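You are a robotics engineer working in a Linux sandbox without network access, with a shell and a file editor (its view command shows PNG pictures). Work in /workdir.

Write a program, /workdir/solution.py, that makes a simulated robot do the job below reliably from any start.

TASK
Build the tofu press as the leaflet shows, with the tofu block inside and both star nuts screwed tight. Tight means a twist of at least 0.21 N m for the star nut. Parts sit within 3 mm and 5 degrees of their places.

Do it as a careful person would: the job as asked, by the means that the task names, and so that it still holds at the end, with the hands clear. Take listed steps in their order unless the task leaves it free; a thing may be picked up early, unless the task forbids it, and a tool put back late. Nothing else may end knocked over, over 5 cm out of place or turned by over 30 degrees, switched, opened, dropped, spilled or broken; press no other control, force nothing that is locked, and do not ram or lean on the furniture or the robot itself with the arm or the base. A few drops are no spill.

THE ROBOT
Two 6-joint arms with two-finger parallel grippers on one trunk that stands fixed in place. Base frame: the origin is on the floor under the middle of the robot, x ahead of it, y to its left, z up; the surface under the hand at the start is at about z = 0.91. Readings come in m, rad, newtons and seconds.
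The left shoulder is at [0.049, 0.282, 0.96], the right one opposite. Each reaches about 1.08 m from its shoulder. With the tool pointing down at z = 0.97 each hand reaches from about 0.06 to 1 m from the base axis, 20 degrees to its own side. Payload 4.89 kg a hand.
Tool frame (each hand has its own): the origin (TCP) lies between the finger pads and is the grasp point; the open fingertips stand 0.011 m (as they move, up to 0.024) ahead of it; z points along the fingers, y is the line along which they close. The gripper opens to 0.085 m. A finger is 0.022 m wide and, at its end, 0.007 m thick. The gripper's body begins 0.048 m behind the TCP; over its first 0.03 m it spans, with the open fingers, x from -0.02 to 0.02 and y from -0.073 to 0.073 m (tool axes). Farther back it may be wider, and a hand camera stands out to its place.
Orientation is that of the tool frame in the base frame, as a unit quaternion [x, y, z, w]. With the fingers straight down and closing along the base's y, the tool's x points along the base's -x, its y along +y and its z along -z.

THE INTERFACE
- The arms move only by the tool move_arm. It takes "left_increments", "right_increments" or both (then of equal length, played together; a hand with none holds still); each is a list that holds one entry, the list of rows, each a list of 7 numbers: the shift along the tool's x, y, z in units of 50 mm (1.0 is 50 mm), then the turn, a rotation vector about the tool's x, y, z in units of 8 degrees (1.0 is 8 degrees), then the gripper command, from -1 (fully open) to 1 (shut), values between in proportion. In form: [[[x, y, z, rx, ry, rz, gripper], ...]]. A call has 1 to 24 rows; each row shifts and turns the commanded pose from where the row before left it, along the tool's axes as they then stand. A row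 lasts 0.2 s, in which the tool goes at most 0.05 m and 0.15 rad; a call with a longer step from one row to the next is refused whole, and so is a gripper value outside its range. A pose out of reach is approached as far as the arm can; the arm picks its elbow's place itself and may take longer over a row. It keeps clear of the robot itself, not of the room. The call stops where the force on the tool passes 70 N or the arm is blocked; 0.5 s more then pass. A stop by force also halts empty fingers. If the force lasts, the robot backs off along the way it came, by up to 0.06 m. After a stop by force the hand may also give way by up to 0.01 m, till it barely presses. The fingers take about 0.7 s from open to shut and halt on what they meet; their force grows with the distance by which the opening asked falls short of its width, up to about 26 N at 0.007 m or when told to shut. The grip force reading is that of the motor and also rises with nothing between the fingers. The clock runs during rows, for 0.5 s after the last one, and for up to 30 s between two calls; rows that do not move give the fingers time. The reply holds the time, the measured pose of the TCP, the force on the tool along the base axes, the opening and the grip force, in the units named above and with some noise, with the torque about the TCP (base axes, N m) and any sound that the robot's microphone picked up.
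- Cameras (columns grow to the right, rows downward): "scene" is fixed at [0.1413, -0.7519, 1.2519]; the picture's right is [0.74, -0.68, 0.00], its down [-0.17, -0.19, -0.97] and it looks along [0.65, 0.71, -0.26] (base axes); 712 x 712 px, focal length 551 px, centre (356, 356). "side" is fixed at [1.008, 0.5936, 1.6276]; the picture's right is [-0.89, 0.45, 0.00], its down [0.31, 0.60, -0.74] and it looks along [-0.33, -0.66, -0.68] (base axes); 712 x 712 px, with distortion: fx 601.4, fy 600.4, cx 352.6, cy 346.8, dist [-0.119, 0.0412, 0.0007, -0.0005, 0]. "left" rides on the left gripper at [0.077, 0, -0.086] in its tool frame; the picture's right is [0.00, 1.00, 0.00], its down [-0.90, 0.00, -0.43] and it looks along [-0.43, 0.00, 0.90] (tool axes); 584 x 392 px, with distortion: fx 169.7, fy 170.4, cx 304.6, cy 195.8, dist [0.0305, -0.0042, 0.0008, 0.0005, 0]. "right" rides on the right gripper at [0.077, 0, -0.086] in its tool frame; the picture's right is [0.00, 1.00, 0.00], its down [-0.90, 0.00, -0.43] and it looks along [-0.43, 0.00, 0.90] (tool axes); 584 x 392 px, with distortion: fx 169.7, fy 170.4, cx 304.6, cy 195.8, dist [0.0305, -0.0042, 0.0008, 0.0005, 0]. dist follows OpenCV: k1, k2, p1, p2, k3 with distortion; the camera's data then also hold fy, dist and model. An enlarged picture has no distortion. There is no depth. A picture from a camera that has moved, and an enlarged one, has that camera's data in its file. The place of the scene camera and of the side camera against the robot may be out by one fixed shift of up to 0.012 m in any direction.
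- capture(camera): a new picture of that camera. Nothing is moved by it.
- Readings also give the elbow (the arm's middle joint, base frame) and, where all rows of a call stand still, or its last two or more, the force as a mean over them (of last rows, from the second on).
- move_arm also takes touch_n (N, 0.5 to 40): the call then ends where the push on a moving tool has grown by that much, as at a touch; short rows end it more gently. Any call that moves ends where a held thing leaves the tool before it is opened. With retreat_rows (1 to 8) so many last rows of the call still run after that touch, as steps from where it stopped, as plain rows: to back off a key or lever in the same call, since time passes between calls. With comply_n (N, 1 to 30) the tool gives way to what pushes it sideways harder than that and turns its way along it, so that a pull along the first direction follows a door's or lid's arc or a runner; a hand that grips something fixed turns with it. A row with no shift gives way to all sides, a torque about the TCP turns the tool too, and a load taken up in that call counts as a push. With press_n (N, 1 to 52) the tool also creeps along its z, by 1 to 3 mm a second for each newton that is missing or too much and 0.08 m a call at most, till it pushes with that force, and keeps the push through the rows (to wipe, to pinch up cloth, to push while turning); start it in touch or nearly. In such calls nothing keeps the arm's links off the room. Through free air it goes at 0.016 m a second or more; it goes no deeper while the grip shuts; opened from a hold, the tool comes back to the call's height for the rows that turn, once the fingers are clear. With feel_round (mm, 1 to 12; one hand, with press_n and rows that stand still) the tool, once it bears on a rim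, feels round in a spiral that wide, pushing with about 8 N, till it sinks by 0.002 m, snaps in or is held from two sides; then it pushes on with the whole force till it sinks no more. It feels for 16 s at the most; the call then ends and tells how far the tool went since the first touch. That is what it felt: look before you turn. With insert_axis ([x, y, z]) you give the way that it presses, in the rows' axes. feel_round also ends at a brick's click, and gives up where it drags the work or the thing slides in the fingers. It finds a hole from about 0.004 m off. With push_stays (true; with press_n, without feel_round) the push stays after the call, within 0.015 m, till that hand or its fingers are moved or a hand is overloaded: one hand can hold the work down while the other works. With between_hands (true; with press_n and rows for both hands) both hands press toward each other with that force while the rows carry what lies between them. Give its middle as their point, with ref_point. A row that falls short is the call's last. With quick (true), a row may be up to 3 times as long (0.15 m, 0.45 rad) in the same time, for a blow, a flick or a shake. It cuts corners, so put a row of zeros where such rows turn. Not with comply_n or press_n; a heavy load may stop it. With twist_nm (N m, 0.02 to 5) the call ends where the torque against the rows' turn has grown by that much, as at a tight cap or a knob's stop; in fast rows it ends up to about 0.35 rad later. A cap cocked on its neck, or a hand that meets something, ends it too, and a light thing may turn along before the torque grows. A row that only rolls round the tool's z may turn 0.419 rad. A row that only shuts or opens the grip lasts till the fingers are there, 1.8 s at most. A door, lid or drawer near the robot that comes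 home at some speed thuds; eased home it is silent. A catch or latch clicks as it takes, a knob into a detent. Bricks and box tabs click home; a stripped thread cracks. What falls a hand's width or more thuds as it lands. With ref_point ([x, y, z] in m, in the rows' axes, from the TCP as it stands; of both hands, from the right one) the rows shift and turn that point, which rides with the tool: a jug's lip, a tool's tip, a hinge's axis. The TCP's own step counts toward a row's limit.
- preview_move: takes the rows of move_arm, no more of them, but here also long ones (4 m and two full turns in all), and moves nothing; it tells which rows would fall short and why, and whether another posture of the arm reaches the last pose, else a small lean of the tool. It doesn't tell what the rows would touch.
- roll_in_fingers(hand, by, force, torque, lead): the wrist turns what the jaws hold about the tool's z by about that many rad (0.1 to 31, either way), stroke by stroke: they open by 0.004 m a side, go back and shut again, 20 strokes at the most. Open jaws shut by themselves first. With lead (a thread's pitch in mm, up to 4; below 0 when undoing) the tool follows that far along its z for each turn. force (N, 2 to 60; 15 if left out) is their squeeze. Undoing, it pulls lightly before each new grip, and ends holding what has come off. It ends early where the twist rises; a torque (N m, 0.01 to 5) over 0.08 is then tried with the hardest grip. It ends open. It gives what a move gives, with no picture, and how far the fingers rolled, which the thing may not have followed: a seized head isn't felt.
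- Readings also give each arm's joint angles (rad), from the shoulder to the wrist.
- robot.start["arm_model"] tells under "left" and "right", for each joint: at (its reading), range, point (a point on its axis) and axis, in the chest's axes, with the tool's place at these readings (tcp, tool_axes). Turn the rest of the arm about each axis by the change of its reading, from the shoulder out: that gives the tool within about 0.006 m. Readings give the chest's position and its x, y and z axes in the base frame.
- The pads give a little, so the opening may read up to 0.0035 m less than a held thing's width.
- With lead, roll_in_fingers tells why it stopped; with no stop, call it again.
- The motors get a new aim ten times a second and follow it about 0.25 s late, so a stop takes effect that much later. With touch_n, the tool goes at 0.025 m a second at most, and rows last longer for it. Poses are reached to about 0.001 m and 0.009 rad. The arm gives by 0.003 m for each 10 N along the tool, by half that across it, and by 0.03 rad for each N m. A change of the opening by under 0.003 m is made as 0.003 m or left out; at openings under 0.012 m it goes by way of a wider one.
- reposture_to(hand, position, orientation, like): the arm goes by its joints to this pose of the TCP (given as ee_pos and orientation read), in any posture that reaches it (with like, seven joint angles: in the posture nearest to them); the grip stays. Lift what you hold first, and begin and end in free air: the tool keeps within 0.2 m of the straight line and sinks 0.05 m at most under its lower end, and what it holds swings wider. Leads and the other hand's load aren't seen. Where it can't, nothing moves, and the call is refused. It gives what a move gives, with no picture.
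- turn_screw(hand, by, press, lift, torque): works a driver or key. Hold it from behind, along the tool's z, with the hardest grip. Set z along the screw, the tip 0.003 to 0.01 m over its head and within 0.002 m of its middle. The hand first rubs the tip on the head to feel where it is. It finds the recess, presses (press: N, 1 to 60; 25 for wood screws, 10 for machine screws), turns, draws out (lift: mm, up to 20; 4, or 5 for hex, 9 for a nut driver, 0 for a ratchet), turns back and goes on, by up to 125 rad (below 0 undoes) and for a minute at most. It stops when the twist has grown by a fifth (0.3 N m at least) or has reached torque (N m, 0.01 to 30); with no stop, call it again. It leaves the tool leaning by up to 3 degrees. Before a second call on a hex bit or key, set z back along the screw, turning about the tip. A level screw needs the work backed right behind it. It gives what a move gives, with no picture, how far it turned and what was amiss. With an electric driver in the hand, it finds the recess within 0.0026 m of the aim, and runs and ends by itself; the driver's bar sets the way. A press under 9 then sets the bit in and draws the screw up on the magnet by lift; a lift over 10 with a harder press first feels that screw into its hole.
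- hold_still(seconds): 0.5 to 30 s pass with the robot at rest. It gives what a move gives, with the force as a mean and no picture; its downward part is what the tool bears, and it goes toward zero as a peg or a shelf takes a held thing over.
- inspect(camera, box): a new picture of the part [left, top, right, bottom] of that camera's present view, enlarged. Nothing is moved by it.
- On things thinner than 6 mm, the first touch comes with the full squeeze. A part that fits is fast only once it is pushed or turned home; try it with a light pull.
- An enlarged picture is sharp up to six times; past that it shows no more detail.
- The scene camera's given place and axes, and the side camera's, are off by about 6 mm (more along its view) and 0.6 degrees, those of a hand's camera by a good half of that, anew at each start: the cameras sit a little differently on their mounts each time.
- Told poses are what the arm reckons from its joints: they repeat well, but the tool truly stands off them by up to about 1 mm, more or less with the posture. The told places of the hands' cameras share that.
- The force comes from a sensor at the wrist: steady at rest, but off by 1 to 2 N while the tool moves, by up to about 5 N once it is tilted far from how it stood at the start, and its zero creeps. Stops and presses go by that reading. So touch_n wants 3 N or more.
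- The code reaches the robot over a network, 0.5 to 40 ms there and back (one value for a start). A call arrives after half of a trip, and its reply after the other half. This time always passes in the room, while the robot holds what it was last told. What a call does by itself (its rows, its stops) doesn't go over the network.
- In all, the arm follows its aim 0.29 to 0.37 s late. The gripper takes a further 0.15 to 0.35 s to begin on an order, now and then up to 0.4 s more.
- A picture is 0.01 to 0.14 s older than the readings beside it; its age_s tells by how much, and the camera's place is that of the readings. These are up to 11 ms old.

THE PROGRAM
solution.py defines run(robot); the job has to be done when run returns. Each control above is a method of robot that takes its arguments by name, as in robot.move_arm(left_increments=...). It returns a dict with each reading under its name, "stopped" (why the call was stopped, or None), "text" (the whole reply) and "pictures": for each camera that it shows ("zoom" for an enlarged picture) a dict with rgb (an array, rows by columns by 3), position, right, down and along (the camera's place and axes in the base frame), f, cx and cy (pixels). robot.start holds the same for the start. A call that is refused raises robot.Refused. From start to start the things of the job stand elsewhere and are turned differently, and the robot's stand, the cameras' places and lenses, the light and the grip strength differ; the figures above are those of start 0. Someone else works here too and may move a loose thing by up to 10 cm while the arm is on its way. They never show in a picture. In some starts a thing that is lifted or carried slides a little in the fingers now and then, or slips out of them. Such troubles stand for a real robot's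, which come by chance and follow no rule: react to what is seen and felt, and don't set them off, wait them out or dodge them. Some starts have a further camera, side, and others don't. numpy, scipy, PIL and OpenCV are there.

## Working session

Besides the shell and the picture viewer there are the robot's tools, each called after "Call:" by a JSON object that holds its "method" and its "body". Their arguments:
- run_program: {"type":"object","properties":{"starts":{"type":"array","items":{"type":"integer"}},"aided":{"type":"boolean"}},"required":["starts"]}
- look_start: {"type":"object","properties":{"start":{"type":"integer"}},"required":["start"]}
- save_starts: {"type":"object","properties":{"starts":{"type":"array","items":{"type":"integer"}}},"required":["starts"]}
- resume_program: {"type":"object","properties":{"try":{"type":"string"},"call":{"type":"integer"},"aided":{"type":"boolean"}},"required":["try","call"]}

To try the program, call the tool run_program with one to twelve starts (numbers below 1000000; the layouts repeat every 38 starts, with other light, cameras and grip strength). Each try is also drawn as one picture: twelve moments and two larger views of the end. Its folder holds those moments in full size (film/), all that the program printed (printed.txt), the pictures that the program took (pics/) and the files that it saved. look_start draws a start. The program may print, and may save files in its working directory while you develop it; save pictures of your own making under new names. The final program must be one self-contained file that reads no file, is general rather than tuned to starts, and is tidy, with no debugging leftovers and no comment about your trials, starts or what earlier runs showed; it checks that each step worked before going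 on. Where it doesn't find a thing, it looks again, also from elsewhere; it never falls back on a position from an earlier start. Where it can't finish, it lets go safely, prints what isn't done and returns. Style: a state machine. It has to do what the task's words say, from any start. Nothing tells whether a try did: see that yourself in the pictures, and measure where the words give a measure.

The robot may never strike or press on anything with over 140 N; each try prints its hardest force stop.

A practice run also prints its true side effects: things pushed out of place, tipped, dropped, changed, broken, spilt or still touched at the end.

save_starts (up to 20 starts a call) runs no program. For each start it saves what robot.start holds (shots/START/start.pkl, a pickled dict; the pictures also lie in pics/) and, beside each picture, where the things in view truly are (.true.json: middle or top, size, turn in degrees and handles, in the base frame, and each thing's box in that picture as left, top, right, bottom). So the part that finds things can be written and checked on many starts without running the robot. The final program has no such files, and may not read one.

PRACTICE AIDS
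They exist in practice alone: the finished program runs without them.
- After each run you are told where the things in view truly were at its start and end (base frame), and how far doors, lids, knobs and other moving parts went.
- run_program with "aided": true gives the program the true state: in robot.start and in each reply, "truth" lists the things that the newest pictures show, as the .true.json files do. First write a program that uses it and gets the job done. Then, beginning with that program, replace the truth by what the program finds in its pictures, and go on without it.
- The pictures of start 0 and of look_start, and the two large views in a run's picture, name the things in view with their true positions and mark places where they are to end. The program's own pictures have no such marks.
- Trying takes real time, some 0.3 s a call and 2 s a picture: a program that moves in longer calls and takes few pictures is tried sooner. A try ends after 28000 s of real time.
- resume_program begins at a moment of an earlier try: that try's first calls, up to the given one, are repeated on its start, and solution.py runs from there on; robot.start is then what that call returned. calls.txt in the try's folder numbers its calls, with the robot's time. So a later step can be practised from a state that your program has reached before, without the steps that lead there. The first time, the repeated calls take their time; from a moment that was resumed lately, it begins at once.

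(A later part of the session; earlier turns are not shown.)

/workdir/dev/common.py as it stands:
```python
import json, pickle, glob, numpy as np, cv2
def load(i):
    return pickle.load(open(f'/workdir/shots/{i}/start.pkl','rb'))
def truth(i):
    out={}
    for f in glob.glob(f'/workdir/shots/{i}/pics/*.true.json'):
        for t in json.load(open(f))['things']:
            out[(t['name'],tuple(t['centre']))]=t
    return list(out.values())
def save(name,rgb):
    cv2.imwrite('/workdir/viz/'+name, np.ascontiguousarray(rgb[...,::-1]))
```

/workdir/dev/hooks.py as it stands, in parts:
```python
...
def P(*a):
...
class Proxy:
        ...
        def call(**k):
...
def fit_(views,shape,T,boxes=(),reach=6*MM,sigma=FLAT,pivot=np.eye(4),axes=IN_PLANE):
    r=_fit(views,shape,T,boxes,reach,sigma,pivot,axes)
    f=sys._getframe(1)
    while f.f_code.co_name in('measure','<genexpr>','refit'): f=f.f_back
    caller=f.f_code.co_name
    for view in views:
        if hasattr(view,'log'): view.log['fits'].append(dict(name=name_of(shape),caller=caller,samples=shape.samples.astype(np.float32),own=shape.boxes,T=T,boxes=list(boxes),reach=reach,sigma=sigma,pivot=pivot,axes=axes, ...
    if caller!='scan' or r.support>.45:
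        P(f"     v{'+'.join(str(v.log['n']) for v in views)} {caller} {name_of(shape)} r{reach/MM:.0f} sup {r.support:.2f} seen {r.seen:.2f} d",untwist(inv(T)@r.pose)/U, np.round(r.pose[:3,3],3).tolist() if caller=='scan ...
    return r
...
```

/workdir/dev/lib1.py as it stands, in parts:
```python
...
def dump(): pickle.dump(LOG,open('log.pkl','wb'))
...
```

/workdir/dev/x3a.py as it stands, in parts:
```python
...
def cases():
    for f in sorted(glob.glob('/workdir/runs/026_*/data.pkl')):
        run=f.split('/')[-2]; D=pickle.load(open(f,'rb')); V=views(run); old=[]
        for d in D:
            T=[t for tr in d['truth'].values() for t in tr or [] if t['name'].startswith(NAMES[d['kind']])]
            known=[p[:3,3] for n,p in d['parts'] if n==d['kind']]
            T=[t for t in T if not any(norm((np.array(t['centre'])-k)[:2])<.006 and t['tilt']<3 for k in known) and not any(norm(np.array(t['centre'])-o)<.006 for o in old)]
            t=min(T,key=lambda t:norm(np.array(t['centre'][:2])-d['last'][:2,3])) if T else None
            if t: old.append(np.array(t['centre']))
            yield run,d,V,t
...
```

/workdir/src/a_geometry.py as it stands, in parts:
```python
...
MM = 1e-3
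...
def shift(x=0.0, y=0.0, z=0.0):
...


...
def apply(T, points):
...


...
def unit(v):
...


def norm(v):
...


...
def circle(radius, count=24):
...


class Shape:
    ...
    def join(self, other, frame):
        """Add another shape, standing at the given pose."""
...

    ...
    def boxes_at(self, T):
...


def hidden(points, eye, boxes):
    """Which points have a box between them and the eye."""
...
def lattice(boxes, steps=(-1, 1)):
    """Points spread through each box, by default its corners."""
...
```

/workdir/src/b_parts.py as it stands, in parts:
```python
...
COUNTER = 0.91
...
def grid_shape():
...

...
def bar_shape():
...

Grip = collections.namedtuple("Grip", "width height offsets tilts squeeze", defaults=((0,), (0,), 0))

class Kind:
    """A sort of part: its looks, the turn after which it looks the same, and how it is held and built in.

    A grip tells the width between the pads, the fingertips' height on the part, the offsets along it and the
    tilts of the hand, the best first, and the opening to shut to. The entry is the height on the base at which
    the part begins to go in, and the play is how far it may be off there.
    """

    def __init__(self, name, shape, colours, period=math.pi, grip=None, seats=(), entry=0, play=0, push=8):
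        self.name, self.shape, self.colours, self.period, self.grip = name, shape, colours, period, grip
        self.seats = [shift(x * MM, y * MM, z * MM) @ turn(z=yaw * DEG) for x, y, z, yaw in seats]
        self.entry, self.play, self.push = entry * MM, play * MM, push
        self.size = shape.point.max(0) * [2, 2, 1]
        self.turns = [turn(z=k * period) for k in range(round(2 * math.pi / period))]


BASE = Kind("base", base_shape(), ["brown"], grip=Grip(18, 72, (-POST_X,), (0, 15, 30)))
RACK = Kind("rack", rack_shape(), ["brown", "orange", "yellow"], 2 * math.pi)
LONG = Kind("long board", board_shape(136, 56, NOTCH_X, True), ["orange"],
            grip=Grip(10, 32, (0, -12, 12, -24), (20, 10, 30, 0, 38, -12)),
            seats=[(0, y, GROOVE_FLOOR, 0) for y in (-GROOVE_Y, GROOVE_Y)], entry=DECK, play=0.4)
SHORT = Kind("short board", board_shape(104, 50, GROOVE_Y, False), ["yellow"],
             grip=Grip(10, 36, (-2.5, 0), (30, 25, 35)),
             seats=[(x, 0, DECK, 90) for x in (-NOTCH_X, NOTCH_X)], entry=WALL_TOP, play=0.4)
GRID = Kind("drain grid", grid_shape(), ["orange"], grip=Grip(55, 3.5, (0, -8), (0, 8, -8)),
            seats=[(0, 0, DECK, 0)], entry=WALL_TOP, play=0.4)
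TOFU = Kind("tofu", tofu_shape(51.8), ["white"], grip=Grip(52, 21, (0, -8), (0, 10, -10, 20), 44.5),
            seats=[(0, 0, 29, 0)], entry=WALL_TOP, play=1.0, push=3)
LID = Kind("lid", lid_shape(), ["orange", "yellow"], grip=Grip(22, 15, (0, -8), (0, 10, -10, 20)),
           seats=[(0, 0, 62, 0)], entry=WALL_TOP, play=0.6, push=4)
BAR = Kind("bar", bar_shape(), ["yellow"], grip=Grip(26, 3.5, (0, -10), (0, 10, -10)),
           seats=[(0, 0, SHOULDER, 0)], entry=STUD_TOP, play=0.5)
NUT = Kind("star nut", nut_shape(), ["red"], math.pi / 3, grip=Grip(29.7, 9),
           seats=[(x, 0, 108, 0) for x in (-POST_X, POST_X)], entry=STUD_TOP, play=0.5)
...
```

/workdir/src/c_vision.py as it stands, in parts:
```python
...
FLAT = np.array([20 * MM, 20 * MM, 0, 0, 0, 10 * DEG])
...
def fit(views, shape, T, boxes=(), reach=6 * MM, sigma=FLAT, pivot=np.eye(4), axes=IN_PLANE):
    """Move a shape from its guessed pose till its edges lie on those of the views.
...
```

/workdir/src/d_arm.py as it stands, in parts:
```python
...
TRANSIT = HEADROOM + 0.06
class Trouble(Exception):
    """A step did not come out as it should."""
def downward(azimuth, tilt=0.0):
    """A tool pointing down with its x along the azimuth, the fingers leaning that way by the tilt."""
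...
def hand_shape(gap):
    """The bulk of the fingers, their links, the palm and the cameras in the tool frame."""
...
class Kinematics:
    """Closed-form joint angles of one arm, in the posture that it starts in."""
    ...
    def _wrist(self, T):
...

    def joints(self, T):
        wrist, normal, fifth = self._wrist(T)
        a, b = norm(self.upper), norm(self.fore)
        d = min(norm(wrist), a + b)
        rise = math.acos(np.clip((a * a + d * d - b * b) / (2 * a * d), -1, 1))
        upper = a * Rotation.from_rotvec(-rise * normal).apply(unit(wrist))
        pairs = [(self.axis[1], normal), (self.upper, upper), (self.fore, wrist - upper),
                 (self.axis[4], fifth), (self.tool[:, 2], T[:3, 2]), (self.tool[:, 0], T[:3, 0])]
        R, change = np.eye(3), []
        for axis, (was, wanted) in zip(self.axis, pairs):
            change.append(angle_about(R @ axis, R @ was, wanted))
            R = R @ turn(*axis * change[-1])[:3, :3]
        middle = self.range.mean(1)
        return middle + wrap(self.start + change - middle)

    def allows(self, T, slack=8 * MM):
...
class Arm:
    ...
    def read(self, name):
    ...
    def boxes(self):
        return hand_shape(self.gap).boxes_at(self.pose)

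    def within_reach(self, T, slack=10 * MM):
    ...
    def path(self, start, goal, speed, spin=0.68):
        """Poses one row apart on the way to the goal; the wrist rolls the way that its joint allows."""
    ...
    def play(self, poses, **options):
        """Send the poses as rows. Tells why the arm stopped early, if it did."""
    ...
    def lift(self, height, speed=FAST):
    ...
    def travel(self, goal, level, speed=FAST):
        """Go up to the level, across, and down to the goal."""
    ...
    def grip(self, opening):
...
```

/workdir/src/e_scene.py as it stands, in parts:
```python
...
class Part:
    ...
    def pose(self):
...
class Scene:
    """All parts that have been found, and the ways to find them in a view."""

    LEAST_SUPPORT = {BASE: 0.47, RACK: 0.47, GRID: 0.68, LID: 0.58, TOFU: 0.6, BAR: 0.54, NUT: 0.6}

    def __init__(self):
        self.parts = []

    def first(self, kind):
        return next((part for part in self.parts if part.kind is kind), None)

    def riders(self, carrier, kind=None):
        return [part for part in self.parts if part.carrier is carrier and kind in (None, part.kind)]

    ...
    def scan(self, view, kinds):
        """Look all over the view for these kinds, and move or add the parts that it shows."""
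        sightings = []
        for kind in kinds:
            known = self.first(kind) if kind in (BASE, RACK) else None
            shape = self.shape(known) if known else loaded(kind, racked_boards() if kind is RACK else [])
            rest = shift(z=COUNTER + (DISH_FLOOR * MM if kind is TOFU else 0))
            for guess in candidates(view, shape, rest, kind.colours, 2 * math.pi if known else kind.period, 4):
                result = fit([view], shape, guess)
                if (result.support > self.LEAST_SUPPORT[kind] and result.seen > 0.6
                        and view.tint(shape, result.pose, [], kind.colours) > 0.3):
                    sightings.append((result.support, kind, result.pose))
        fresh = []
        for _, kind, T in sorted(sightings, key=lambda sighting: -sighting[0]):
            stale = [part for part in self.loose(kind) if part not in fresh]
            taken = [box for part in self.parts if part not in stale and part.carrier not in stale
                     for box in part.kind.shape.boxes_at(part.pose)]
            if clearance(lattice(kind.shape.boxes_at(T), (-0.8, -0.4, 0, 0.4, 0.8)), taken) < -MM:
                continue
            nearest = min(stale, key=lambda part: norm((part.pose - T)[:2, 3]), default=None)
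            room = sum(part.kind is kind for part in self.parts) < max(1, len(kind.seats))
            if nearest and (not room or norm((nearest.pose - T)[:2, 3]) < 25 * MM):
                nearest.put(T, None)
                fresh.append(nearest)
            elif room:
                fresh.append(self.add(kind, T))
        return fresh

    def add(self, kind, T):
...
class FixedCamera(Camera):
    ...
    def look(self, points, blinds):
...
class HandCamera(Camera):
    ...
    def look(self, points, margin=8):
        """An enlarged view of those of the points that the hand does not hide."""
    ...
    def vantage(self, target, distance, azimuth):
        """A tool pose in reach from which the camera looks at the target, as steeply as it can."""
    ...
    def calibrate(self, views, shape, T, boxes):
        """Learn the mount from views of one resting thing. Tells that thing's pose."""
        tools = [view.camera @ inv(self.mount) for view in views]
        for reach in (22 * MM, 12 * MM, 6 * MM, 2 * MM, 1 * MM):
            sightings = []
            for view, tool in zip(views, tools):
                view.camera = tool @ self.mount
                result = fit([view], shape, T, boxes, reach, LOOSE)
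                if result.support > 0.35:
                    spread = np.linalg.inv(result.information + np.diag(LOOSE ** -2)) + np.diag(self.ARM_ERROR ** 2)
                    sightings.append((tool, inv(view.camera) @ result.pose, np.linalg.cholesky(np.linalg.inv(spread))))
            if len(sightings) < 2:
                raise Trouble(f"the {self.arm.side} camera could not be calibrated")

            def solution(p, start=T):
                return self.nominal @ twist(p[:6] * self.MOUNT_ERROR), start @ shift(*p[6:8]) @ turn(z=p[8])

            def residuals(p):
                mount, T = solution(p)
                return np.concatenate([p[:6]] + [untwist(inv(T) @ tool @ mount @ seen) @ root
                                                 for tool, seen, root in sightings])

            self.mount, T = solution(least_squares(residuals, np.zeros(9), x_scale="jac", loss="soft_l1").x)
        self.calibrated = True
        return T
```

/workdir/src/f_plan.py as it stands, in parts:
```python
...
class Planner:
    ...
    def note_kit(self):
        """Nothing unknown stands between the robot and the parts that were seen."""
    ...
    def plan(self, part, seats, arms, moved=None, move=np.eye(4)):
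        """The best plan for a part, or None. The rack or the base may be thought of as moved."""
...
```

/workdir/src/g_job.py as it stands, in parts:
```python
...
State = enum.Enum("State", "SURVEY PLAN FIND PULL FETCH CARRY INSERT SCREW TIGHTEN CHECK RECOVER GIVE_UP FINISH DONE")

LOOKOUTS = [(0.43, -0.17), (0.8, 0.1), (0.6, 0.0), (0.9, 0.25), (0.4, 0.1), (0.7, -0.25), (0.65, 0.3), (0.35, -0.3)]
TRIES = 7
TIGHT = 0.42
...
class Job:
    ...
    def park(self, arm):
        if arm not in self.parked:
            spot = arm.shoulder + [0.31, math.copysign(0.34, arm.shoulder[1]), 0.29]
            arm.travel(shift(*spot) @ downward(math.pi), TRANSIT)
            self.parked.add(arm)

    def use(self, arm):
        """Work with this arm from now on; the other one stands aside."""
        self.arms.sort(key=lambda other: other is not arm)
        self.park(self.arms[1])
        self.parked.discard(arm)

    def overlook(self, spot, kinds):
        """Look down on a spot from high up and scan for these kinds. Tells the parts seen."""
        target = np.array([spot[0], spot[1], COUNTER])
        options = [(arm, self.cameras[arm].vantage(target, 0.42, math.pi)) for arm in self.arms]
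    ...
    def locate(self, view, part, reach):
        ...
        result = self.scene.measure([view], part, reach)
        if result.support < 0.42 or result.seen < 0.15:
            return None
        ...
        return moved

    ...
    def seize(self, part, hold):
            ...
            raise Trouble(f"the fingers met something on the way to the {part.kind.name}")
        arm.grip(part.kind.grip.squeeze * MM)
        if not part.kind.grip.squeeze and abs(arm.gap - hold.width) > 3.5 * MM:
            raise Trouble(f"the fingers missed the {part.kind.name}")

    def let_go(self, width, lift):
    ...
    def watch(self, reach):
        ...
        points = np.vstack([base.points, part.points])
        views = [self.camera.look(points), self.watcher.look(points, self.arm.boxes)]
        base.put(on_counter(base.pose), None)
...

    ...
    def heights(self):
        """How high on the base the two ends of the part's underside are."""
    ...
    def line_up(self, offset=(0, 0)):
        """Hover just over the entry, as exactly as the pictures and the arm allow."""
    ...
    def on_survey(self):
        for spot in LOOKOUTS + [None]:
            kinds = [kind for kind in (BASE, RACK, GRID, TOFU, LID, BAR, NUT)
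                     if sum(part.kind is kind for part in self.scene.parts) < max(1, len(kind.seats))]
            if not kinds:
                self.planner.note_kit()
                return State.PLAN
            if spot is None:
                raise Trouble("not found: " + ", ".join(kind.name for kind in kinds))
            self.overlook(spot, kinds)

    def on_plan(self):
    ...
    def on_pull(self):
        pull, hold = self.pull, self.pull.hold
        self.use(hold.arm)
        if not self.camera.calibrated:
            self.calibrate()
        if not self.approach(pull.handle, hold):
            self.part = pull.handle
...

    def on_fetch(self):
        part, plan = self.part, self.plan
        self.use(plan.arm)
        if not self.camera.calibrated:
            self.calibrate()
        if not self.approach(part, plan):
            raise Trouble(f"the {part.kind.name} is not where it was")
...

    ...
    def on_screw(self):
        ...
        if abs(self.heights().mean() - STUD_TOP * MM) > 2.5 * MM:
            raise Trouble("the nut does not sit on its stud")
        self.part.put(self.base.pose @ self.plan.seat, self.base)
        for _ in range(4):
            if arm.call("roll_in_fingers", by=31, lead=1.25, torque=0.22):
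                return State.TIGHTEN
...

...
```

```bash
cd /workdir; python3 - <<'E'
def sub(p,*pairs):
    s=open(p).read()
    for a,b in zip(pairs[::2],pairs[1::2]):
        assert s.count(a)==1,(p,a,s.count(a)); s=s.replace(a,b)
    open(p,'w').write(s)
sub('src/b_parts.py',
'defaults=((0,), (0,), 0))','defaults=((0,), (0,), (0,)))',
'''    A grip tells the width between the pads, the fingertips' height on the part, the offsets along it and the
    tilts of the hand, the best first, and the opening to shut to. The entry is the height on the base at which
    the part begins to go in, and the play is how far it may be off there.
''','''    The proof is the share of its edges that a picture must bear out. A grip tells the width between the pads,
    the fingertips' height on the part, the offsets along it and the tilts of the hand, the best first, and the
    openings to shut to, one after another. The entry is the height on the base at which the part begins to go
    in, and the play is how far it may be off there.
''',
'''colours, period=math.pi, grip=None, seats=(), entry=0, play=0, push=8):
        self.name, self.shape, self.colours, self.period, self.grip = name, shape, colours, period, grip
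''','''colours, proof, period=math.pi, grip=None, seats=(), entry=0, play=0, push=8):
        self.name, self.shape, self.colours, self.proof = name, shape, colours, proof
        self.period, self.grip = period, grip
''',
'["brown"], grip','["brown"], 0.47, grip',
'"yellow"], 2 * math.pi)','"yellow"], 0.47, 2 * math.pi)',
'True), ["orange"],','True), ["orange"], 0.55,',
'False), ["yellow"],','False), ["yellow"], 0.55,',
'grid_shape(), ["orange"], grip=Grip(55, 3.5, (0, -8), (0, 8, -8)),','grid_shape(), ["orange"], 0.68, grip=Grip(55, 3.5, (0, -8, 8, -16), (0, 8, -8)),',
'["white"], grip=Grip(52, 21, (0, -8), (0, 10, -10, 20), 44.5),','["white"], 0.6,\n            grip=Grip(52, 21, (0, -8), (0, 10, -10, 20), (55, 51.6, 48.2, 44.8)),',
'["orange", "yellow"], grip','["orange", "yellow"], 0.58, grip',
'bar_shape(), ["yellow"], grip','bar_shape(), ["yellow"], 0.54, grip',
'["red"], math.pi / 3','["red"], 0.6, math.pi / 3')
sub('src/e_scene.py',
'''    LEAST_SUPPORT = {BASE: 0.47, RACK: 0.47, GRID: 0.68, LID: 0.58, TOFU: 0.6, BAR: 0.54, NUT: 0.6}

''','',
'''(result.support > self.LEAST_SUPPORT[kind] and result.seen > 0.6''','''(result.support > kind.proof and result.firm > 0.7 * kind.proof and result.seen > 0.6''',
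'''        self.calibrated = True
''','''        if any(fit([view], shape, T, boxes, MM, FLAT / 200).firm < 0.35 for view in views):
            raise Trouble("the views of the base do not agree")
        self.calibrated = True
''')
sub('src/d_arm.py',
'''    def joints(self, T):
        wrist, normal, fifth = self._wrist(T)
        a, b = norm(self.upper), norm(self.fore)
        d = min(norm(wrist), a + b)
        rise = math.acos(np.clip((a * a + d * d - b * b) / (2 * a * d), -1, 1))
        upper = a * Rotation.from_rotvec(-rise * normal).apply(unit(wrist))
''','''    def _elbow(self, wrist, normal):
        a, b = norm(self.upper), norm(self.fore)
        d = min(norm(wrist), a + b)
        rise = math.acos(np.clip((a * a + d * d - b * b) / (2 * a * d), -1, 1))
        return a * Rotation.from_rotvec(-rise * normal).apply(unit(wrist))

    def links(self, T):
        """The boxes of the upper arm, the forearm and the wrist with the tool at this pose."""
        wrist, normal, fifth = self._wrist(T)
        elbow, aside = self._elbow(wrist, normal), self.offset * normal
        boxes = []
        for a, b in ((aside, elbow + aside), (elbow, wrist), (wrist + aside, wrist + aside + self.link * fifth)):
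            axes = np.stack([unit(b - a), normal, np.cross(unit(b - a), normal)], 1)
            boxes.append((pose(self.point[0] + (a + b) / 2, axes), np.array([norm(b - a) / 2, 0, 0]) + 55 * MM))
        return boxes

    def joints(self, T):
        wrist, normal, fifth = self._wrist(T)
        upper = self._elbow(wrist, normal)
''',
'''        return hand_shape(self.gap).boxes_at(self.pose)
''','''        return hand_shape(self.gap).boxes_at(self.pose) + self.kinematics.links(self.pose)
''')
sub('src/g_job.py',
'LOOKOUTS = [(0.43, -0.17), (0.8, 0.1), (0.6, 0.0),','LOOKOUTS = [(0.8, 0.1), (0.43, -0.17), (0.6, 0.0),',
'TRIES = 7','PARKS = [(0.31, 0.34), (0.42, 0.26), (0.18, 0.4)]\nTRIES = 7',
'''        if arm not in self.parked:
            spot = arm.shoulder + [0.31, math.copysign(0.34, arm.shoulder[1]), 0.29]
            arm.travel(shift(*spot) @ downward(math.pi), TRANSIT)
            self.parked.add(arm)
''','''        """Take an arm aside, where it hides least of the counter from the scene camera."""
        if arm not in self.parked:
            spots = [shift(*arm.shoulder + [x, math.copysign(y, arm.shoulder[1]), 0.29]) @ downward(math.pi)
                     for x, y in PARKS]
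            middle = lattice([(shift(*LOOKOUTS[0], COUNTER), np.array([0.2, 0.2, 0.1]))], (-1, -0.5, 0, 0.5))
            spot = min(spots, key=lambda T: hidden(middle, self.watcher.pose[:3, 3], arm.kinematics.links(T)).sum())
            arm.travel(spot, TRANSIT)
            self.parked.add(arm)
''',
'''        self.parked.discard(arm)

''','''        self.parked.discard(arm)
        if self.base and not self.camera.calibrated:
            self.calibrate()

''',
'''        self.use(hold.arm)
        if not self.camera.calibrated:
            self.calibrate()
''','''        self.use(hold.arm)
''',
'''        self.use(plan.arm)
        if not self.camera.calibrated:
            self.calibrate()
''','''        self.use(plan.arm)
''',
'if result.support < 0.42 or result.seen < 0.15:','if result.firm < 0.8 * part.kind.proof or result.seen < 0.15:',
'''        arm.grip(part.kind.grip.squeeze * MM)
        if not part.kind.grip.squeeze and abs''','''        for opening in part.kind.grip.squeeze:
            arm.grip(opening * MM)
        if part.kind is not TOFU and abs''',
'self.watcher.look(points, self.arm.boxes)]','self.watcher.look(points, self.arm.boxes + self.arms[1].boxes)]',
'''        for spot in LOOKOUTS + [None]:
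            kinds = [kind for kind in (BASE, RACK, GRID, TOFU, LID, BAR, NUT)
                     if sum(part.kind is kind for part in self.scene.parts) < max(1, len(kind.seats))]
            if not kinds:
                self.planner.note_kit()
                return State.PLAN
            if spot is None:
                raise Trouble("not found: " + ", ".join(kind.name for kind in kinds))
            self.overlook(spot, kinds)
''','''        for kinds in ([BASE], [RACK, GRID, TOFU, LID, BAR, NUT]):
            for spot in LOOKOUTS:
                if self.scene.missing(kinds):
                    self.overlook(spot, self.scene.missing(kinds))
            if self.scene.missing(kinds):
                raise Trouble("not found: " + ", ".join(kind.name for kind in self.scene.missing(kinds)))
        self.planner.note_kit()
        return State.PLAN
''')
sub('src/e_scene.py','''    def riders(self, carrier''','''    def missing(self, kinds):
        return [kind for kind in kinds if sum(part.kind is kind for part in self.parts) < max(1, len(kind.seats))]

    def riders(self, carrier''',
'''            room = sum(part.kind is kind for part in self.parts) < max(1, len(kind.seats))
''','''            room = self.missing([kind])
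''')
sub('dev/hooks.py','sup {r.support:.2f} seen','sup {r.support:.2f} firm {r.firm:.2f} seen')
E
python3 - <<'E'
import sys,glob,types; sys.path[:0]=['/workdir/src','/workdir/dev']
from common import *
from g_job import *
np.set_printoptions(suppress=True,precision=2,linewidth=200)
for i in range(38):
    s=load(i); eye=np.array(s['pictures']['scene']['position']); b=[t for t in truth(i) if t['name']=='press base'][0]; c=np.array(b['centre'])
    pts=c+np.array(list(itertools.product((-.1,0,.1),(-.1,0,.1),(-.04,.12))))
    row=[]; r2=[]
    middle = lattice([(shift(*LOOKOUTS[0], COUNTER), np.array([0.2, 0.2, 0.1]))], (-1, -0.5, 0, 0.5))
    for side in('right','left'):
        k=Kinematics(s['arm_model'][side],np.array(s['chest position'])); sh=k.point[0]
        for x,y in PARKS:
            T=shift(*(sh+[x,math.copysign(y,sh[1]),.29]))@downward(math.pi)
            row.append(hidden(pts,eye,k.links(T)).mean() if k.allows(T) else -1); r2.append(hidden(middle,eye,k.links(T)).mean())
    if max(row+r2)>0 or min(row)<0: print(i,eye,c,np.array(row),np.array(r2))
E
```

```text
15 [-0.03 -0.57  1.23] [ 0.78 -0.1   0.97] [0.17 0.   0.72 0.   0.   0.  ] [0.7  0.38 0.98 0.   0.   0.  ]
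20 [-0.33 -0.73  1.33] [ 0.76 -0.05  0.97] [0.56 0.33 0.89 0.   0.   0.  ] [0.73 0.62 0.78 0.   0.   0.  ]
```

```bash
cd /workdir; cat > dev/sub.py <<'E'
def sub(p,*pairs):
    p='/workdir/'+p; s=open(p).read()
    for a,b in zip(pairs[::2],pairs[1::2]):
        assert s.count(a)==1,(p,a,s.count(a)); s=s.replace(a,b)
    open(p,'w').write(s)
E
python3 - <<'E'
import sys; sys.path[:0]=['dev']
from sub import sub
s=open('src/g_job.py').read()
a=s.index('        """Take an arm aside'); b=s.index('            self.parked.add(arm)')
sub('src/g_job.py',s[a:b],'''        if arm not in self.parked:
            spot = arm.shoulder + [0.42, math.copysign(0.26, arm.shoulder[1]), 0.32]
            arm.travel(shift(*spot) @ downward(math.pi), TRANSIT)
''','PARKS = [(0.31, 0.34), (0.42, 0.26), (0.18, 0.4)]\n','')
E
cat > dev/x4.py <<'E'
"""Natural troubles: on a lost part take pictures, note the truth and go on with the next part."""
import sys,os; sys.path[:0]=['/workdir/src','/workdir/dev']
import hooks
from hooks import *
DATA=[]
class X(Job):
    def on_recover(s):
        part,arm=s.part,s.arm
        if part is None: return State.SURVEY
        if part.carrier is not arm and part.carrier is not s.base: return Job.on_recover(s)
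        last=part.pose; P('   LOST at',(last[:3,3]-[0,0,COUNTER])/MM,'from home',(last-part.home)[:3,3]/MM,'gap',arm.gap)
        arm.play([arm.aim]*3)
        if arm.gap>part.kind.grip.width*MM-5*MM and part.kind is not TOFU and part.carrier is arm: P('   still held'); return State.GIVE_UP
        part.put(last,None); s.scene.parts.remove(part); ns=[]; tr={}
        target=np.r_[last[:2,3],COUNTER]
        arm.lift(TRANSIT-arm.aim[2,3])
        for d in((0,0,0),(-.1,-.08,0),(-.08,.1,0)):
            T=s.camera.vantage(target+d,.36,math.pi)
            if T is None: continue
            arm.opening=OPENING; arm.travel(T,TRANSIT)
            ns.append(s.camera.look(target+np.c_[circle(.2),np.zeros(24)]).log['n']); tr[ns[-1]]=arm.robot.last.get('truth')
        sv=s.watcher.look(target+np.c_[circle(.18),np.arange(24)%2*.1],arm.boxes).log['n']
        DATA.append(dict(step=s.step,kind=part.kind.name,share=0,last=last,views=ns,scene=sv,aligned=s.watcher.aligned,truth=tr,
                         parts=[(p.kind.name,p.pose) for p in s.scene.parts]))
        pickle.dump(DATA,open('data.pkl','wb'))
        s.step+=1; s.tries=0
        return State.PLAN if s.step<10 else State.DONE
    def on_screw(s):
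        arm=s.arm; s.line_up(); arm.play([arm.aim]*8,press_n=6)
        if abs(s.heights().mean()-STUD_TOP*MM)>2.5*MM: raise Trouble("the nut does not sit on its stud")
        s.part.put(s.base.pose@shift(z=6*MM)@s.plan.seat,s.base); arm.call("roll_in_fingers",by=6,lead=1.25,torque=0.22)
        s.let_go(arm.gap+8*MM,40*MM); s.built.append(s.part); s.step+=1
        return State.PLAN
def run(robot): hooks.run(robot,X)
E
printf "import sys; sys.path[:0]=['/workdir/dev']\nfrom x4 import run\n" > solution.py; cat dev/stub.py
```

```text
import sys; sys.path.insert(0,'/workdir/dev')
from hooks import run
```

Call:
{"method": "run_program", "body": {"starts": [1,5,6,7,19,23,24,27,29,32,34,35], "aided": true}}

```text
start 1: the program ran to its end; ended at 474 s after 255 calls; force stops 0; side effects: none; picture: runs/031_start1/film.png
truly, at the start (base frame, m): press base middle [0.69, 0.046, 0.967], turned -140.0 degrees; long mould board middle [0.846, 0.215, 0.943], turned -153.0 degrees; short mould board middle [0.806, 0.294, 0.94], turned -153.0 degrees; long mould board middle [0.865, 0.176, 0.943], turned -153.0 degrees; short mould board middle [0.826, 0.254, 0.94], turned -153.0 degrees; drain grid middle [0.436, -0.17, 0.914], turned -174.0 degrees; tofu block middle [0.489, -0.037, 0.931], turned -120.0 degrees; pressing lid middle [0.606, -0.131, 0.926], turned 58.0 degrees; press bar middle [0.603, 0.106, 0.917], turned -134.0 degrees; star nut middle [0.367, -0.106, 0.921], turned 61.0 degrees; star nut middle [0.549, -0.207, 0.921], turned -153.0 degrees; tofu dish middle [0.489, -0.037, 0.915], turned -120.0 degrees; trivet middle [0.672, -0.29, 0.919], turned -135.0 degrees; board rack middle [0.836, 0.235, 0.916], turned -153.0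 degrees; measuring jug middle [0.834, -0.127, 0.982], turned -105.0 degrees
truly, at the end (base frame, m): press base middle [0.691, 0.047, 0.967], turned -140.0 degrees; long mould board middle [0.713, 0.022, 0.952], turned -140.0 degrees; short mould board middle [0.653, 0.015, 0.955], turned 130.0 degrees; long mould board middle [0.669, 0.074, 0.952], turned -140.0 degrees; short mould board middle [0.73, 0.081, 0.955], turned 130.0 degrees; drain grid middle [0.692, 0.048, 0.934], turned -140.0 degrees; tofu block middle [0.489, -0.038, 0.931], turned -121.0 degrees; pressing lid middle [0.691, 0.048, 0.955], turned 39.0 degrees; press bar middle [0.691, 0.048, 1.011], turned -140.0 degrees; star nut middle [0.625, -0.009, 1.034], turned 86.0 degrees; star nut middle [0.756, 0.103, 1.034], turned -94.0 degrees
truly, parts that move: kitchen scale tare button slides from 0 (shut) to 2 (open) mm: -0 at the start, -0 to -0 on the way, -0 at the end; dial turns from 0 (shut) to 355 (open) degrees: 0 at the start, 0 to 0 on the way, 0 at the end
carry: stopped in row 7 (left hand): the held thing left the tool; the commanded pose is now the measured one
The press is built.

start 5: the program ran to its end; ended at 479 s after 258 calls; force stops 0; side effects: none; picture: runs/031_start5/film.png
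truly, at the start (base frame, m): press base middle [0.746, 0.095, 0.967], turned -147.0 degrees; long mould board middle [0.926, 0.257, 0.943], turned -145.0 degrees; short mould board middle [0.876, 0.329, 0.94], turned -145.0 degrees; long mould board middle [0.951, 0.221, 0.943], turned -145.0 degrees; short mould board middle [0.901, 0.293, 0.94], turned -145.0 degrees; drain grid middle [0.558, -0.187, 0.914], turned -142.0 degrees; tofu block middle [0.525, 0.011, 0.931], turned -129.0 degrees; pressing lid middle [0.628, -0.097, 0.926], turned -53.0 degrees; press bar middle [0.676, 0.177, 0.917], turned -135.0 degrees; star nut middle [0.463, -0.062, 0.921], turned -151.0 degrees; star nut middle [0.431, -0.127, 0.921], turned -173.0 degrees; tofu dish middle [0.525, 0.011, 0.915], turned -129.0 degrees
truly, at the end (base frame, m): press base middle [0.746, 0.096, 0.967], turned -147.0 degrees; long mould board middle [0.764, 0.067, 0.952], turned -147.0 degrees; short mould board middle [0.703, 0.069, 0.955], turned 123.0 degrees; long mould board middle [0.727, 0.125, 0.952], turned -147.0 degrees; short mould board middle [0.788, 0.123, 0.955], turned 123.0 degrees; drain grid middle [0.745, 0.096, 0.934], turned -146.0 degrees; tofu block middle [0.746, 0.095, 0.955], turned -147.0 degrees; pressing lid middle [0.745, 0.096, 0.988], turned 33.0 degrees; press bar middle [0.746, 0.096, 1.011], turned -147.0 degrees; star nut middle [0.818, 0.142, 1.034], turned -100.0 degrees; star nut middle [0.673, 0.049, 1.034], turned -161.0 degrees
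truly, parts that move: kitchen scale tare button slides from 0 (shut) to 2 (open) mm: -0 at the start, -0 to -0 on the way, -0 at the end
The press is built.

start 6: the program ran to its end; ended at 461 s after 252 calls; force stops 0; side effects: none; picture: runs/031_start6/film.png
truly, at the start (base frame, m): press base middle [0.723, 0.045, 0.967], turned -134.0 degrees; long mould board middle [0.864, 0.247, 0.943], turned -150.0 degrees; short mould board middle [0.821, 0.324, 0.94], turned -150.0 degrees; long mould board middle [0.886, 0.209, 0.943], turned -150.0 degrees; short mould board middle [0.843, 0.286, 0.94], turned -150.0 degrees; drain grid middle [0.521, -0.171, 0.914], turned 148.0 degrees; tofu block middle [0.495, -0.008, 0.931], turned -128.0 degrees; pressing lid middle [0.619, -0.11, 0.926], turned -4.0 degrees; press bar middle [0.641, 0.163, 0.917], turned -143.0 degrees; star nut middle [0.422, -0.078, 0.921], turned -49.0 degrees; star nut middle [0.353, -0.138, 0.921], turned -23.0 degrees; tofu dish middle [0.495, -0.008, 0.915], turned -128.0 degrees
truly, at the end (base frame, m): press base middle [0.723, 0.046, 0.967], turned -134.0 degrees; long mould board middle [0.747, 0.022, 0.952], turned -134.0 degrees; short mould board middle [0.688, 0.01, 0.955], turned 136.0 degrees; long mould board middle [0.699, 0.07, 0.952], turned -134.0 degrees; short mould board middle [0.758, 0.082, 0.955], turned 136.0 degrees; drain grid middle [0.724, 0.046, 0.934], turned -134.0 degrees; tofu block middle [0.722, 0.045, 0.955], turned -134.0 degrees; pressing lid middle [0.723, 0.046, 0.988], turned 46.0 degrees; press bar middle [0.724, 0.046, 1.011], turned -134.0 degrees; star nut middle [0.784, 0.107, 1.034], turned -28.0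 degrees; star nut middle [0.663, -0.016, 1.034], turned 32.0 degrees
truly, parts that move: kitchen scale tare button slides from 0 (shut) to 2 (open) mm: -0 at the start, -0 to -0 on the way, -0 at the end
The press is built.

start 7: the program ran to its end; ended at 460 s after 241 calls; force stops 0; side effects: none; picture: runs/031_start7/film.png
truly, at the start (base frame, m): press base middle [0.707, 0.06, 0.967], turned -136.0 degrees; long mould board middle [0.894, 0.249, 0.943], turned -118.0 degrees; short mould board middle [0.817, 0.29, 0.94], turned -118.0 degrees; long mould board middle [0.933, 0.229, 0.943], turned -118.0 degrees; short mould board middle [0.856, 0.27, 0.94], turned -118.0 degrees; drain grid middle [0.48, -0.19, 0.914], turned -116.0 degrees; tofu block middle [0.52, -0.028, 0.931], turned -130.0 degrees; pressing lid middle [0.593, -0.108, 0.926], turned -48.0 degrees; press bar middle [0.657, 0.16, 0.917], turned -140.0 degrees; star nut middle [0.346, -0.134, 0.921], turned 74.0 degrees; star nut middle [0.43, -0.091, 0.921], turned -12.0 degrees; tofu dish middle [0.52, -0.028, 0.915], turned -130.0 degrees; trivet middle [0.672, -0.29, 0.919], turned -135.0 degrees; measuring jug middle [0.834, -0.127, 0.982], turned -105.0 degrees
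truly, at the end (base frame, m): press base middle [0.706, 0.06, 0.967], turned -136.0 degrees; long mould board middle [0.682, 0.085, 0.952], turned -136.0 degrees; short mould board middle [0.669, 0.025, 0.955], turned 134.0 degrees; long mould board middle [0.73, 0.036, 0.952], turned -136.0 degrees; short mould board middle [0.742, 0.096, 0.955], turned 134.0 degrees; drain grid middle [0.706, 0.061, 0.934], turned -136.0 degrees; tofu block middle [0.52, -0.028, 0.931], turned -130.0 degrees; pressing lid middle [0.706, 0.061, 0.955], turned 44.0 degrees; press bar middle [0.706, 0.061, 1.011], turned -136.0 degrees; star nut middle [0.644, 0.0, 1.034], turned 91.0 degrees; star nut middle [0.768, 0.12, 1.034], turned 31.0 degrees
truly, parts that move: kitchen scale tare button slides from 0 (shut) to 2 (open) mm: -0 at the start, -0 to -0 on the way, -0 at the end; dial turns from 0 (shut) to 355 (open) degrees: 0 at the start, 0 to 0 on the way, 0 at the end
fetch: stopped in row 5 (left hand): the held thing left the tool; the commanded pose is now the measured one
The press is built.

start 19: the program ran to its end; ended at 465 s after 250 calls; force stops 0; side effects: none; picture: runs/031_start19/film.png
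truly, at the start (base frame, m): press base middle [0.745, 0.145, 0.967], turned -146.0 degrees; long mould board middle [0.902, 0.316, 0.943], turned -144.0 degrees; short mould board middle [0.851, 0.387, 0.94], turned -144.0 degrees; long mould board middle [0.928, 0.28, 0.943], turned -144.0 degrees; short mould board middle [0.877, 0.352, 0.94], turned -144.0 degrees; drain grid middle [0.525, -0.151, 0.914], turned -41.0 degrees; tofu block middle [0.538, 0.086, 0.931], turned -135.0 degrees; pressing lid middle [0.588, -0.028, 0.926], turned 127.0 degrees; press bar middle [0.662, 0.251, 0.917], turned -138.0 degrees; star nut middle [0.456, 0.033, 0.921], turned 8.0 degrees; star nut middle [0.477, -0.084, 0.921], turned 128.0 degrees; tofu dish middle [0.538, 0.086, 0.915], turned -135.0 degrees; trivet middle [0.707, -0.184, 0.919], turned -135.0 degrees
truly, at the end (base frame, m): press base middle [0.744, 0.145, 0.967], turned -146.0 degrees; long mould board middle [0.762, 0.117, 0.952], turned -146.0 degrees; short mould board middle [0.82, 0.319, 0.928], turned -128.0 degrees; long mould board middle [0.724, 0.173, 0.952], turned -146.0 degrees; short mould board middle [0.784, 0.173, 0.955], turned 124.0 degrees; drain grid middle [0.743, 0.145, 0.934], turned 34.0 degrees; tofu block middle [0.743, 0.145, 0.955], turned -146.0 degrees; pressing lid middle [0.742, 0.145, 0.988], turned -145.0 degrees; press bar middle [0.743, 0.145, 1.011], turned -146.0 degrees; star nut middle [0.673, 0.096, 1.034], turned 21.0 degrees; star nut middle [0.815, 0.194, 1.034], turned -159.0 degrees
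truly, parts that move: kitchen scale tare button slides from 0 (shut) to 2 (open) mm: -0 at the start, -0 to -0 on the way, -0 at the end
carry: stopped in row 11 (left hand): the held thing left the tool; the commanded pose is now the measured one
The press is built.

start 23: the program ran to its end; ended at 488 s after 251 calls; force stops 0; side effects: none; picture: runs/031_start23/film.png
truly, at the start (base frame, m): press base middle [0.668, 0.086, 0.967], turned -141.0 degrees; long mould board middle [0.8, 0.255, 0.943], turned -140.0 degrees; short mould board middle [0.744, 0.323, 0.94], turned -140.0 degrees; long mould board middle [0.828, 0.221, 0.943], turned -140.0 degrees; short mould board middle [0.772, 0.289, 0.94], turned -140.0 degrees; drain grid middle [0.452, -0.184, 0.914], turned -49.0 degrees; tofu block middle [0.452, 0.015, 0.931], turned -137.0 degrees; pressing lid middle [0.552, -0.055, 0.926], turned -118.0 degrees; press bar middle [0.578, 0.162, 0.917], turned -131.0 degrees; star nut middle [0.395, -0.066, 0.921], turned 58.0 degrees; star nut middle [0.467, -0.094, 0.921], turned -38.0 degrees; tofu dish middle [0.452, 0.015, 0.915], turned -137.0 degrees; trivet middle [0.636, -0.255, 0.919], turned -135.0 degrees; measuring jug middle [0.799, -0.092, 0.982], turned -105.0 degrees; board rack middle [0.786, 0.272, 0.916], turned -140.0 degrees
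truly, at the end (base frame, m): press base middle [0.668, 0.087, 0.967], turned -140.0 degrees; long mould board middle [0.689, 0.061, 0.952], turned -140.0 degrees; short mould board middle [0.628, 0.055, 0.955], turned 130.0 degrees; long mould board middle [0.646, 0.113, 0.952], turned -140.0 degrees; short mould board middle [0.706, 0.119, 0.955], turned 130.0 degrees; drain grid middle [0.667, 0.087, 0.934], turned 40.0 degrees; tofu block middle [0.666, 0.087, 0.955], turned -140.0 degrees; pressing lid middle [0.667, 0.087, 0.988], turned -140.0 degrees; press bar middle [0.667, 0.087, 1.011], turned -140.0 degrees; star nut middle [0.601, 0.032, 1.034], turned 86.0 degrees; star nut middle [0.734, 0.142, 1.034], turned 26.0 degrees
truly, parts that move: kitchen scale tare button slides from 0 (shut) to 2 (open) mm: -0 at the start, -0 to -0 on the way, -0 at the end
The press is built.

start 24: the program ran to its end; ended at 567 s after 294 calls; force stops 0; side effects: none; picture: runs/031_start24/film.png
truly, at the start (base frame, m): press base middle [0.738, 0.036, 0.967], turned -135.0 degrees; long mould board middle [0.912, 0.156, 0.943], turned -132.0 degrees; short mould board middle [0.846, 0.214, 0.94], turned -132.0 degrees; long mould board middle [0.944, 0.127, 0.943], turned -132.0 degrees; short mould board middle [0.879, 0.185, 0.94], turned -132.0 degrees; drain grid middle [0.521, -0.265, 0.914], turned 53.0 degrees; tofu block middle [0.524, -0.072, 0.931], turned -143.0 degrees; pressing lid middle [0.655, -0.148, 0.926], turned -151.0 degrees; press bar middle [0.658, 0.112, 0.917], turned -140.0 degrees; star nut middle [0.553, -0.179, 0.921], turned -3.0 degrees; star nut middle [0.441, -0.154, 0.921], turned 179.0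 degrees; tofu dish middle [0.524, -0.072, 0.915], turned -143.0 degrees; trivet middle [0.707, -0.325, 0.919], turned -135.0 degrees
truly, at the end (base frame, m): press base middle [0.738, 0.035, 0.967], turned -135.0 degrees; long mould board middle [0.762, 0.01, 0.952], turned -135.0 degrees; short mould board middle [0.702, -0.002, 0.955], turned 135.0 degrees; long mould board middle [0.713, 0.058, 0.952], turned -135.0 degrees; short mould board middle [0.773, 0.07, 0.955], turned 135.0 degrees; drain grid middle [0.738, 0.034, 0.934], turned 45.0 degrees; tofu block middle [0.737, 0.033, 0.955], turned -134.0 degrees; pressing lid middle [0.737, 0.033, 0.988], turned -134.0 degrees; press bar middle [0.738, 0.035, 1.011], turned -135.0 degrees; star nut middle [0.798, 0.096, 1.034], turned 32.0 degrees; star nut middle [0.677, -0.026, 1.034], turned -149.0 degrees
truly, parts that move: kitchen scale tare button slides from 0 (shut) to 2 (open) mm: -0 at the start, -0 to -0 on the way, -0 at the end; dial turns from 0 (shut) to 355 (open) degrees: 0 at the start, 0 to 0 on the way, 0 at the end
fetch: the long board is not where it was
plan: no way to take the long board
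plan: no way to take the long board
The press is built.

start 27: the program ran to its end; ended at 486 s after 256 calls; force stops 0; side effects: none; picture: runs/031_start27/film.png
truly, at the start (base frame, m): press base middle [0.673, 0.019, 0.967], turned -139.0 degrees; long mould board middle [0.838, 0.208, 0.943], turned -130.0 degrees; short mould board middle [0.771, 0.264, 0.94], turned -130.0 degrees; long mould board middle [0.872, 0.18, 0.943], turned -130.0 degrees; short mould board middle [0.804, 0.236, 0.94], turned -130.0 degrees; drain grid middle [0.492, -0.257, 0.914], turned -135.0 degrees; tofu block middle [0.456, -0.05, 0.931], turned -139.0 degrees; pressing lid middle [0.565, -0.15, 0.926], turned -12.0 degrees; press bar middle [0.566, 0.094, 0.917], turned -140.0 degrees; star nut middle [0.373, -0.12, 0.921], turned -160.0 degrees; star nut middle [0.424, -0.182, 0.921], turned 42.0 degrees; trivet middle [0.636, -0.325, 0.919], turned -135.0 degrees; tofu dish middle [0.456, -0.05, 0.915], turned -139.0 degrees; measuring jug middle [0.799, -0.162, 0.982], turned -105.0 degrees
truly, at the end (base frame, m): press base middle [0.672, 0.019, 0.967], turned -139.0 degrees; long mould board middle [0.694, -0.007, 0.952], turned -139.0 degrees; short mould board middle [0.633, -0.014, 0.955], turned 131.0 degrees; long mould board middle [0.649, 0.044, 0.952], turned -139.0 degrees; short mould board middle [0.709, 0.052, 0.955], turned 131.0 degrees; drain grid middle [0.671, 0.019, 0.934], turned -139.0 degrees; tofu block middle [0.672, 0.019, 0.955], turned -138.0 degrees; pressing lid middle [0.671, 0.019, 0.988], turned 42.0 degrees; press bar middle [0.671, 0.019, 1.011], turned -139.0 degrees; star nut middle [0.607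, -0.038, 1.034], turned -152.0 degrees; star nut middle [0.736, 0.076, 1.034], turned 87.0 degrees
truly, parts that move: kitchen scale tare button slides from 0 (shut) to 2 (open) mm: -0 at the start, -0 to -0 on the way, -0 at the end
The press is built.

start 29: the program ran to its end; ended at 451 s after 250 calls; force stops 0; side effects: none; picture: runs/031_start29/film.png
truly, at the start (base frame, m): press base middle [0.722, 0.091, 0.967], turned -134.0 degrees; long mould board middle [0.937, 0.252, 0.943], turned -141.0 degrees; short mould board middle [0.882, 0.321, 0.94], turned -141.0 degrees; long mould board middle [0.965, 0.218, 0.943], turned -141.0 degrees; short mould board middle [0.91, 0.287, 0.94], turned -141.0 degrees; drain grid middle [0.557, -0.179, 0.914], turned -167.0 degrees; tofu block middle [0.527, 0.017, 0.931], turned -141.0 degrees; pressing lid middle [0.632, -0.078, 0.926], turned -89.0 degrees; press bar middle [0.667, 0.176, 0.917], turned -139.0 degrees; star nut middle [0.475, -0.138, 0.921], turned -52.0 degrees; star nut middle [0.402, -0.071, 0.921], turned 141.0 degrees; tofu dish middle [0.527, 0.017, 0.915], turned -141.0 degrees
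truly, at the end (base frame, m): press base middle [0.722, 0.091, 0.967], turned -133.0 degrees; long mould board middle [0.747, 0.069, 0.952], turned -133.0 degrees; short mould board middle [0.687, 0.055, 0.955], turned 137.0 degrees; long mould board middle [0.697, 0.115, 0.952], turned -133.0 degrees; short mould board middle [0.756, 0.129, 0.955], turned 137.0 degrees; drain grid middle [0.722, 0.092, 0.934], turned -133.0 degrees; tofu block middle [0.721, 0.092, 0.955], turned -134.0 degrees; pressing lid middle [0.722, 0.093, 0.988], turned -133.0 degrees; press bar middle [0.722, 0.091, 1.011], turned -134.0 degrees; star nut middle [0.781, 0.154, 1.034], turned -27.0 degrees; star nut middle [0.663, 0.029, 1.034], turned 153.0 degrees
truly, parts that move: kitchen scale tare button slides from 0 (shut) to 2 (open) mm: -0 at the start, -0 to -0 on the way, -0 at the end
The press is built.

start 32: the program ran to its end; ended at 488 s after 283 calls; force stops 0; side effects: none; picture: runs/031_start32/film.png
truly, at the start (base frame, m): press base middle [0.713, 0.048, 0.967], turned -135.0 degrees; long mould board middle [0.86, 0.222, 0.943], turned -138.0 degrees; short mould board middle [0.801, 0.288, 0.94], turned -138.0 degrees; long mould board middle [0.889, 0.189, 0.943], turned -138.0 degrees; short mould board middle [0.831, 0.255, 0.94], turned -138.0 degrees; drain grid middle [0.522, -0.219, 0.914], turned 61.0 degrees; tofu block middle [0.49, -0.03, 0.931], turned -134.0 degrees; pressing lid middle [0.577, -0.081, 0.926], turned -124.0 degrees; press bar middle [0.624, 0.107, 0.917], turned -139.0 degrees; star nut middle [0.476, -0.157, 0.921], turned 54.0 degrees; star nut middle [0.384, -0.134, 0.921], turned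 -104.0 degrees; tofu dish middle [0.49, -0.03, 0.915], turned -134.0 degrees
truly, at the end (base frame, m): press base middle [0.712, 0.049, 0.967], turned -135.0 degrees; long mould board middle [0.86, 0.223, 0.943], turned -138.0 degrees; short mould board middle [0.676, 0.014, 0.955], turned 134.0 degrees; long mould board middle [0.688, 0.073, 0.952], turned -135.0 degrees; short mould board middle [0.748, 0.085, 0.955], turned 135.0 degrees; drain grid middle [0.713, 0.049, 0.934], turned 44.0 degrees; tofu block middle [0.712, 0.048, 0.955], turned -136.0 degrees; pressing lid middle [0.713, 0.049, 0.988], turned -135.0 degrees; press bar middle [0.712, 0.049, 1.011], turned -135.0 degrees; star nut middle [0.774, 0.109, 1.034], turned 91.0 degrees; star nut middle [0.651, -0.012, 1.034], turned -89.0 degrees
truly, parts that move: kitchen scale tare button slides from 0 (shut) to 2 (open) mm: -0 at the start, -0 to -0 on the way, -0 at the end; dial turns from 0 (shut) to 355 (open) degrees: 0 at the start, 0 to 0 on the way, 0 at the end
carry: stopped in row 6 (left hand): the held thing left the tool; the commanded pose is now the measured one
The press is built.

start 34: the program ran to its end; ended at 582 s after 315 calls; force stops 0; side effects: tp tofu broken; picture: runs/031_start34/film.png
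truly, at the start (base frame, m): press base middle [0.701, -0.093, 0.967], turned -133.0 degrees; long mould board middle [0.883, 0.076, 0.943], turned -138.0 degrees; short mould board middle [0.825, 0.142, 0.94], turned -138.0 degrees; long mould board middle [0.912, 0.043, 0.943], turned -138.0 degrees; short mould board middle [0.854, 0.109, 0.94], turned -138.0 degrees; drain grid middle [0.506, -0.368, 0.914], turned -124.0 degrees; tofu block middle [0.521, -0.179, 0.931], turned -152.0 degrees; pressing lid middle [0.607, -0.245, 0.926], turned -147.0 degrees; press bar middle [0.637, 0.009, 0.917], turned -126.0 degrees; star nut middle [0.376, -0.271, 0.921], turned 8.0 degrees; star nut middle [0.427, -0.306, 0.921], turned -121.0 degrees; tofu dish middle [0.521, -0.179, 0.915], turned -152.0 degrees; trivet middle [0.672, -0.431, 0.919], turned -135.0 degrees; measuring jug middle [0.834, -0.269, 0.982], turned -105.0 degrees
truly, at the end (base frame, m): press base middle [0.7, -0.094, 0.967], turned -133.0 degrees; long mould board middle [0.725, -0.117, 0.952], turned -133.0 degrees; short mould board middle [0.665, -0.13, 0.955], turned 137.0 degrees; long mould board middle [0.675, -0.07, 0.952], turned -133.0 degrees; short mould board middle [0.734, -0.057, 0.955], turned 137.0 degrees; drain grid middle [0.7, -0.094, 0.934], turned -133.0 degrees; tofu block middle [0.52, -0.18, 0.931], turned -153.0 degrees; pressing lid middle [0.7, -0.093, 0.955], turned -133.0 degrees; press bar middle [0.7, -0.094, 1.011], turned -133.0 degrees; star nut middle [0.641, -0.157, 1.034], turned 33.0 degrees; star nut middle [0.759, -0.031, 1.034], turned -87.0 degrees
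truly, parts that move: kitchen scale tare button slides from 0 (shut) to 2 (open) mm: -0 at the start, -0 to -0 on the way, -0 at the end
check: the drain grid does not sit in its place
check: the tofu does not sit in its place
fetch: the fingers missed the lid
check: the lid does not sit in its place
The press is built.

start 35: the program ran to its end; ended at 453 s after 255 calls; force stops 0; side effects: none; picture: runs/031_start35/film.png
truly, at the start (base frame, m): press base middle [0.745, 0.088, 0.967], turned -131.0 degrees; long mould board middle [0.92, 0.257, 0.943], turned -137.0 degrees; short mould board middle [0.86, 0.322, 0.94], turned -137.0 degrees; long mould board middle [0.95, 0.225, 0.943], turned -137.0 degrees; short mould board middle [0.89, 0.289, 0.94], turned -137.0 degrees; drain grid middle [0.526, -0.183, 0.914], turned 139.0 degrees; tofu block middle [0.508, -0.029, 0.931], turned -128.0 degrees; pressing lid middle [0.636, -0.051, 0.926], turned -151.0 degrees; press bar middle [0.676, 0.192, 0.917], turned 58.0 degrees; star nut middle [0.392, -0.073, 0.921], turned -13.0 degrees; star nut middle [0.588, -0.146, 0.921], turned 148.0 degrees; tofu dish middle [0.508, -0.029, 0.915], turned -128.0 degrees; trivet middle [0.707, -0.254, 0.919], turned -135.0 degrees
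truly, at the end (base frame, m): press base middle [0.745, 0.089, 0.967], turned -131.0 degrees; long mould board middle [0.77, 0.067, 0.952], turned -131.0 degrees; short mould board middle [0.711, 0.051, 0.955], turned 139.0 degrees; long mould board middle [0.719, 0.111, 0.952], turned -131.0 degrees; short mould board middle [0.777, 0.127, 0.955], turned 139.0 degrees; drain grid middle [0.745, 0.089, 0.934], turned -131.0 degrees; tofu block middle [0.745, 0.088, 0.955], turned -131.0 degrees; pressing lid middle [0.745, 0.088, 0.988], turned -131.0 degrees; press bar middle [0.745, 0.089, 1.011], turned 50.0 degrees; star nut middle [0.689, 0.023, 1.034], turned 36.0 degrees; star nut middle [0.801, 0.154, 1.034], turned -144.0 degrees
truly, parts that move: kitchen scale tare button slides from 0 (shut) to 2 (open) mm: -0 at the start, -0 to -0 on the way, -0 at the end
The press is built.
```

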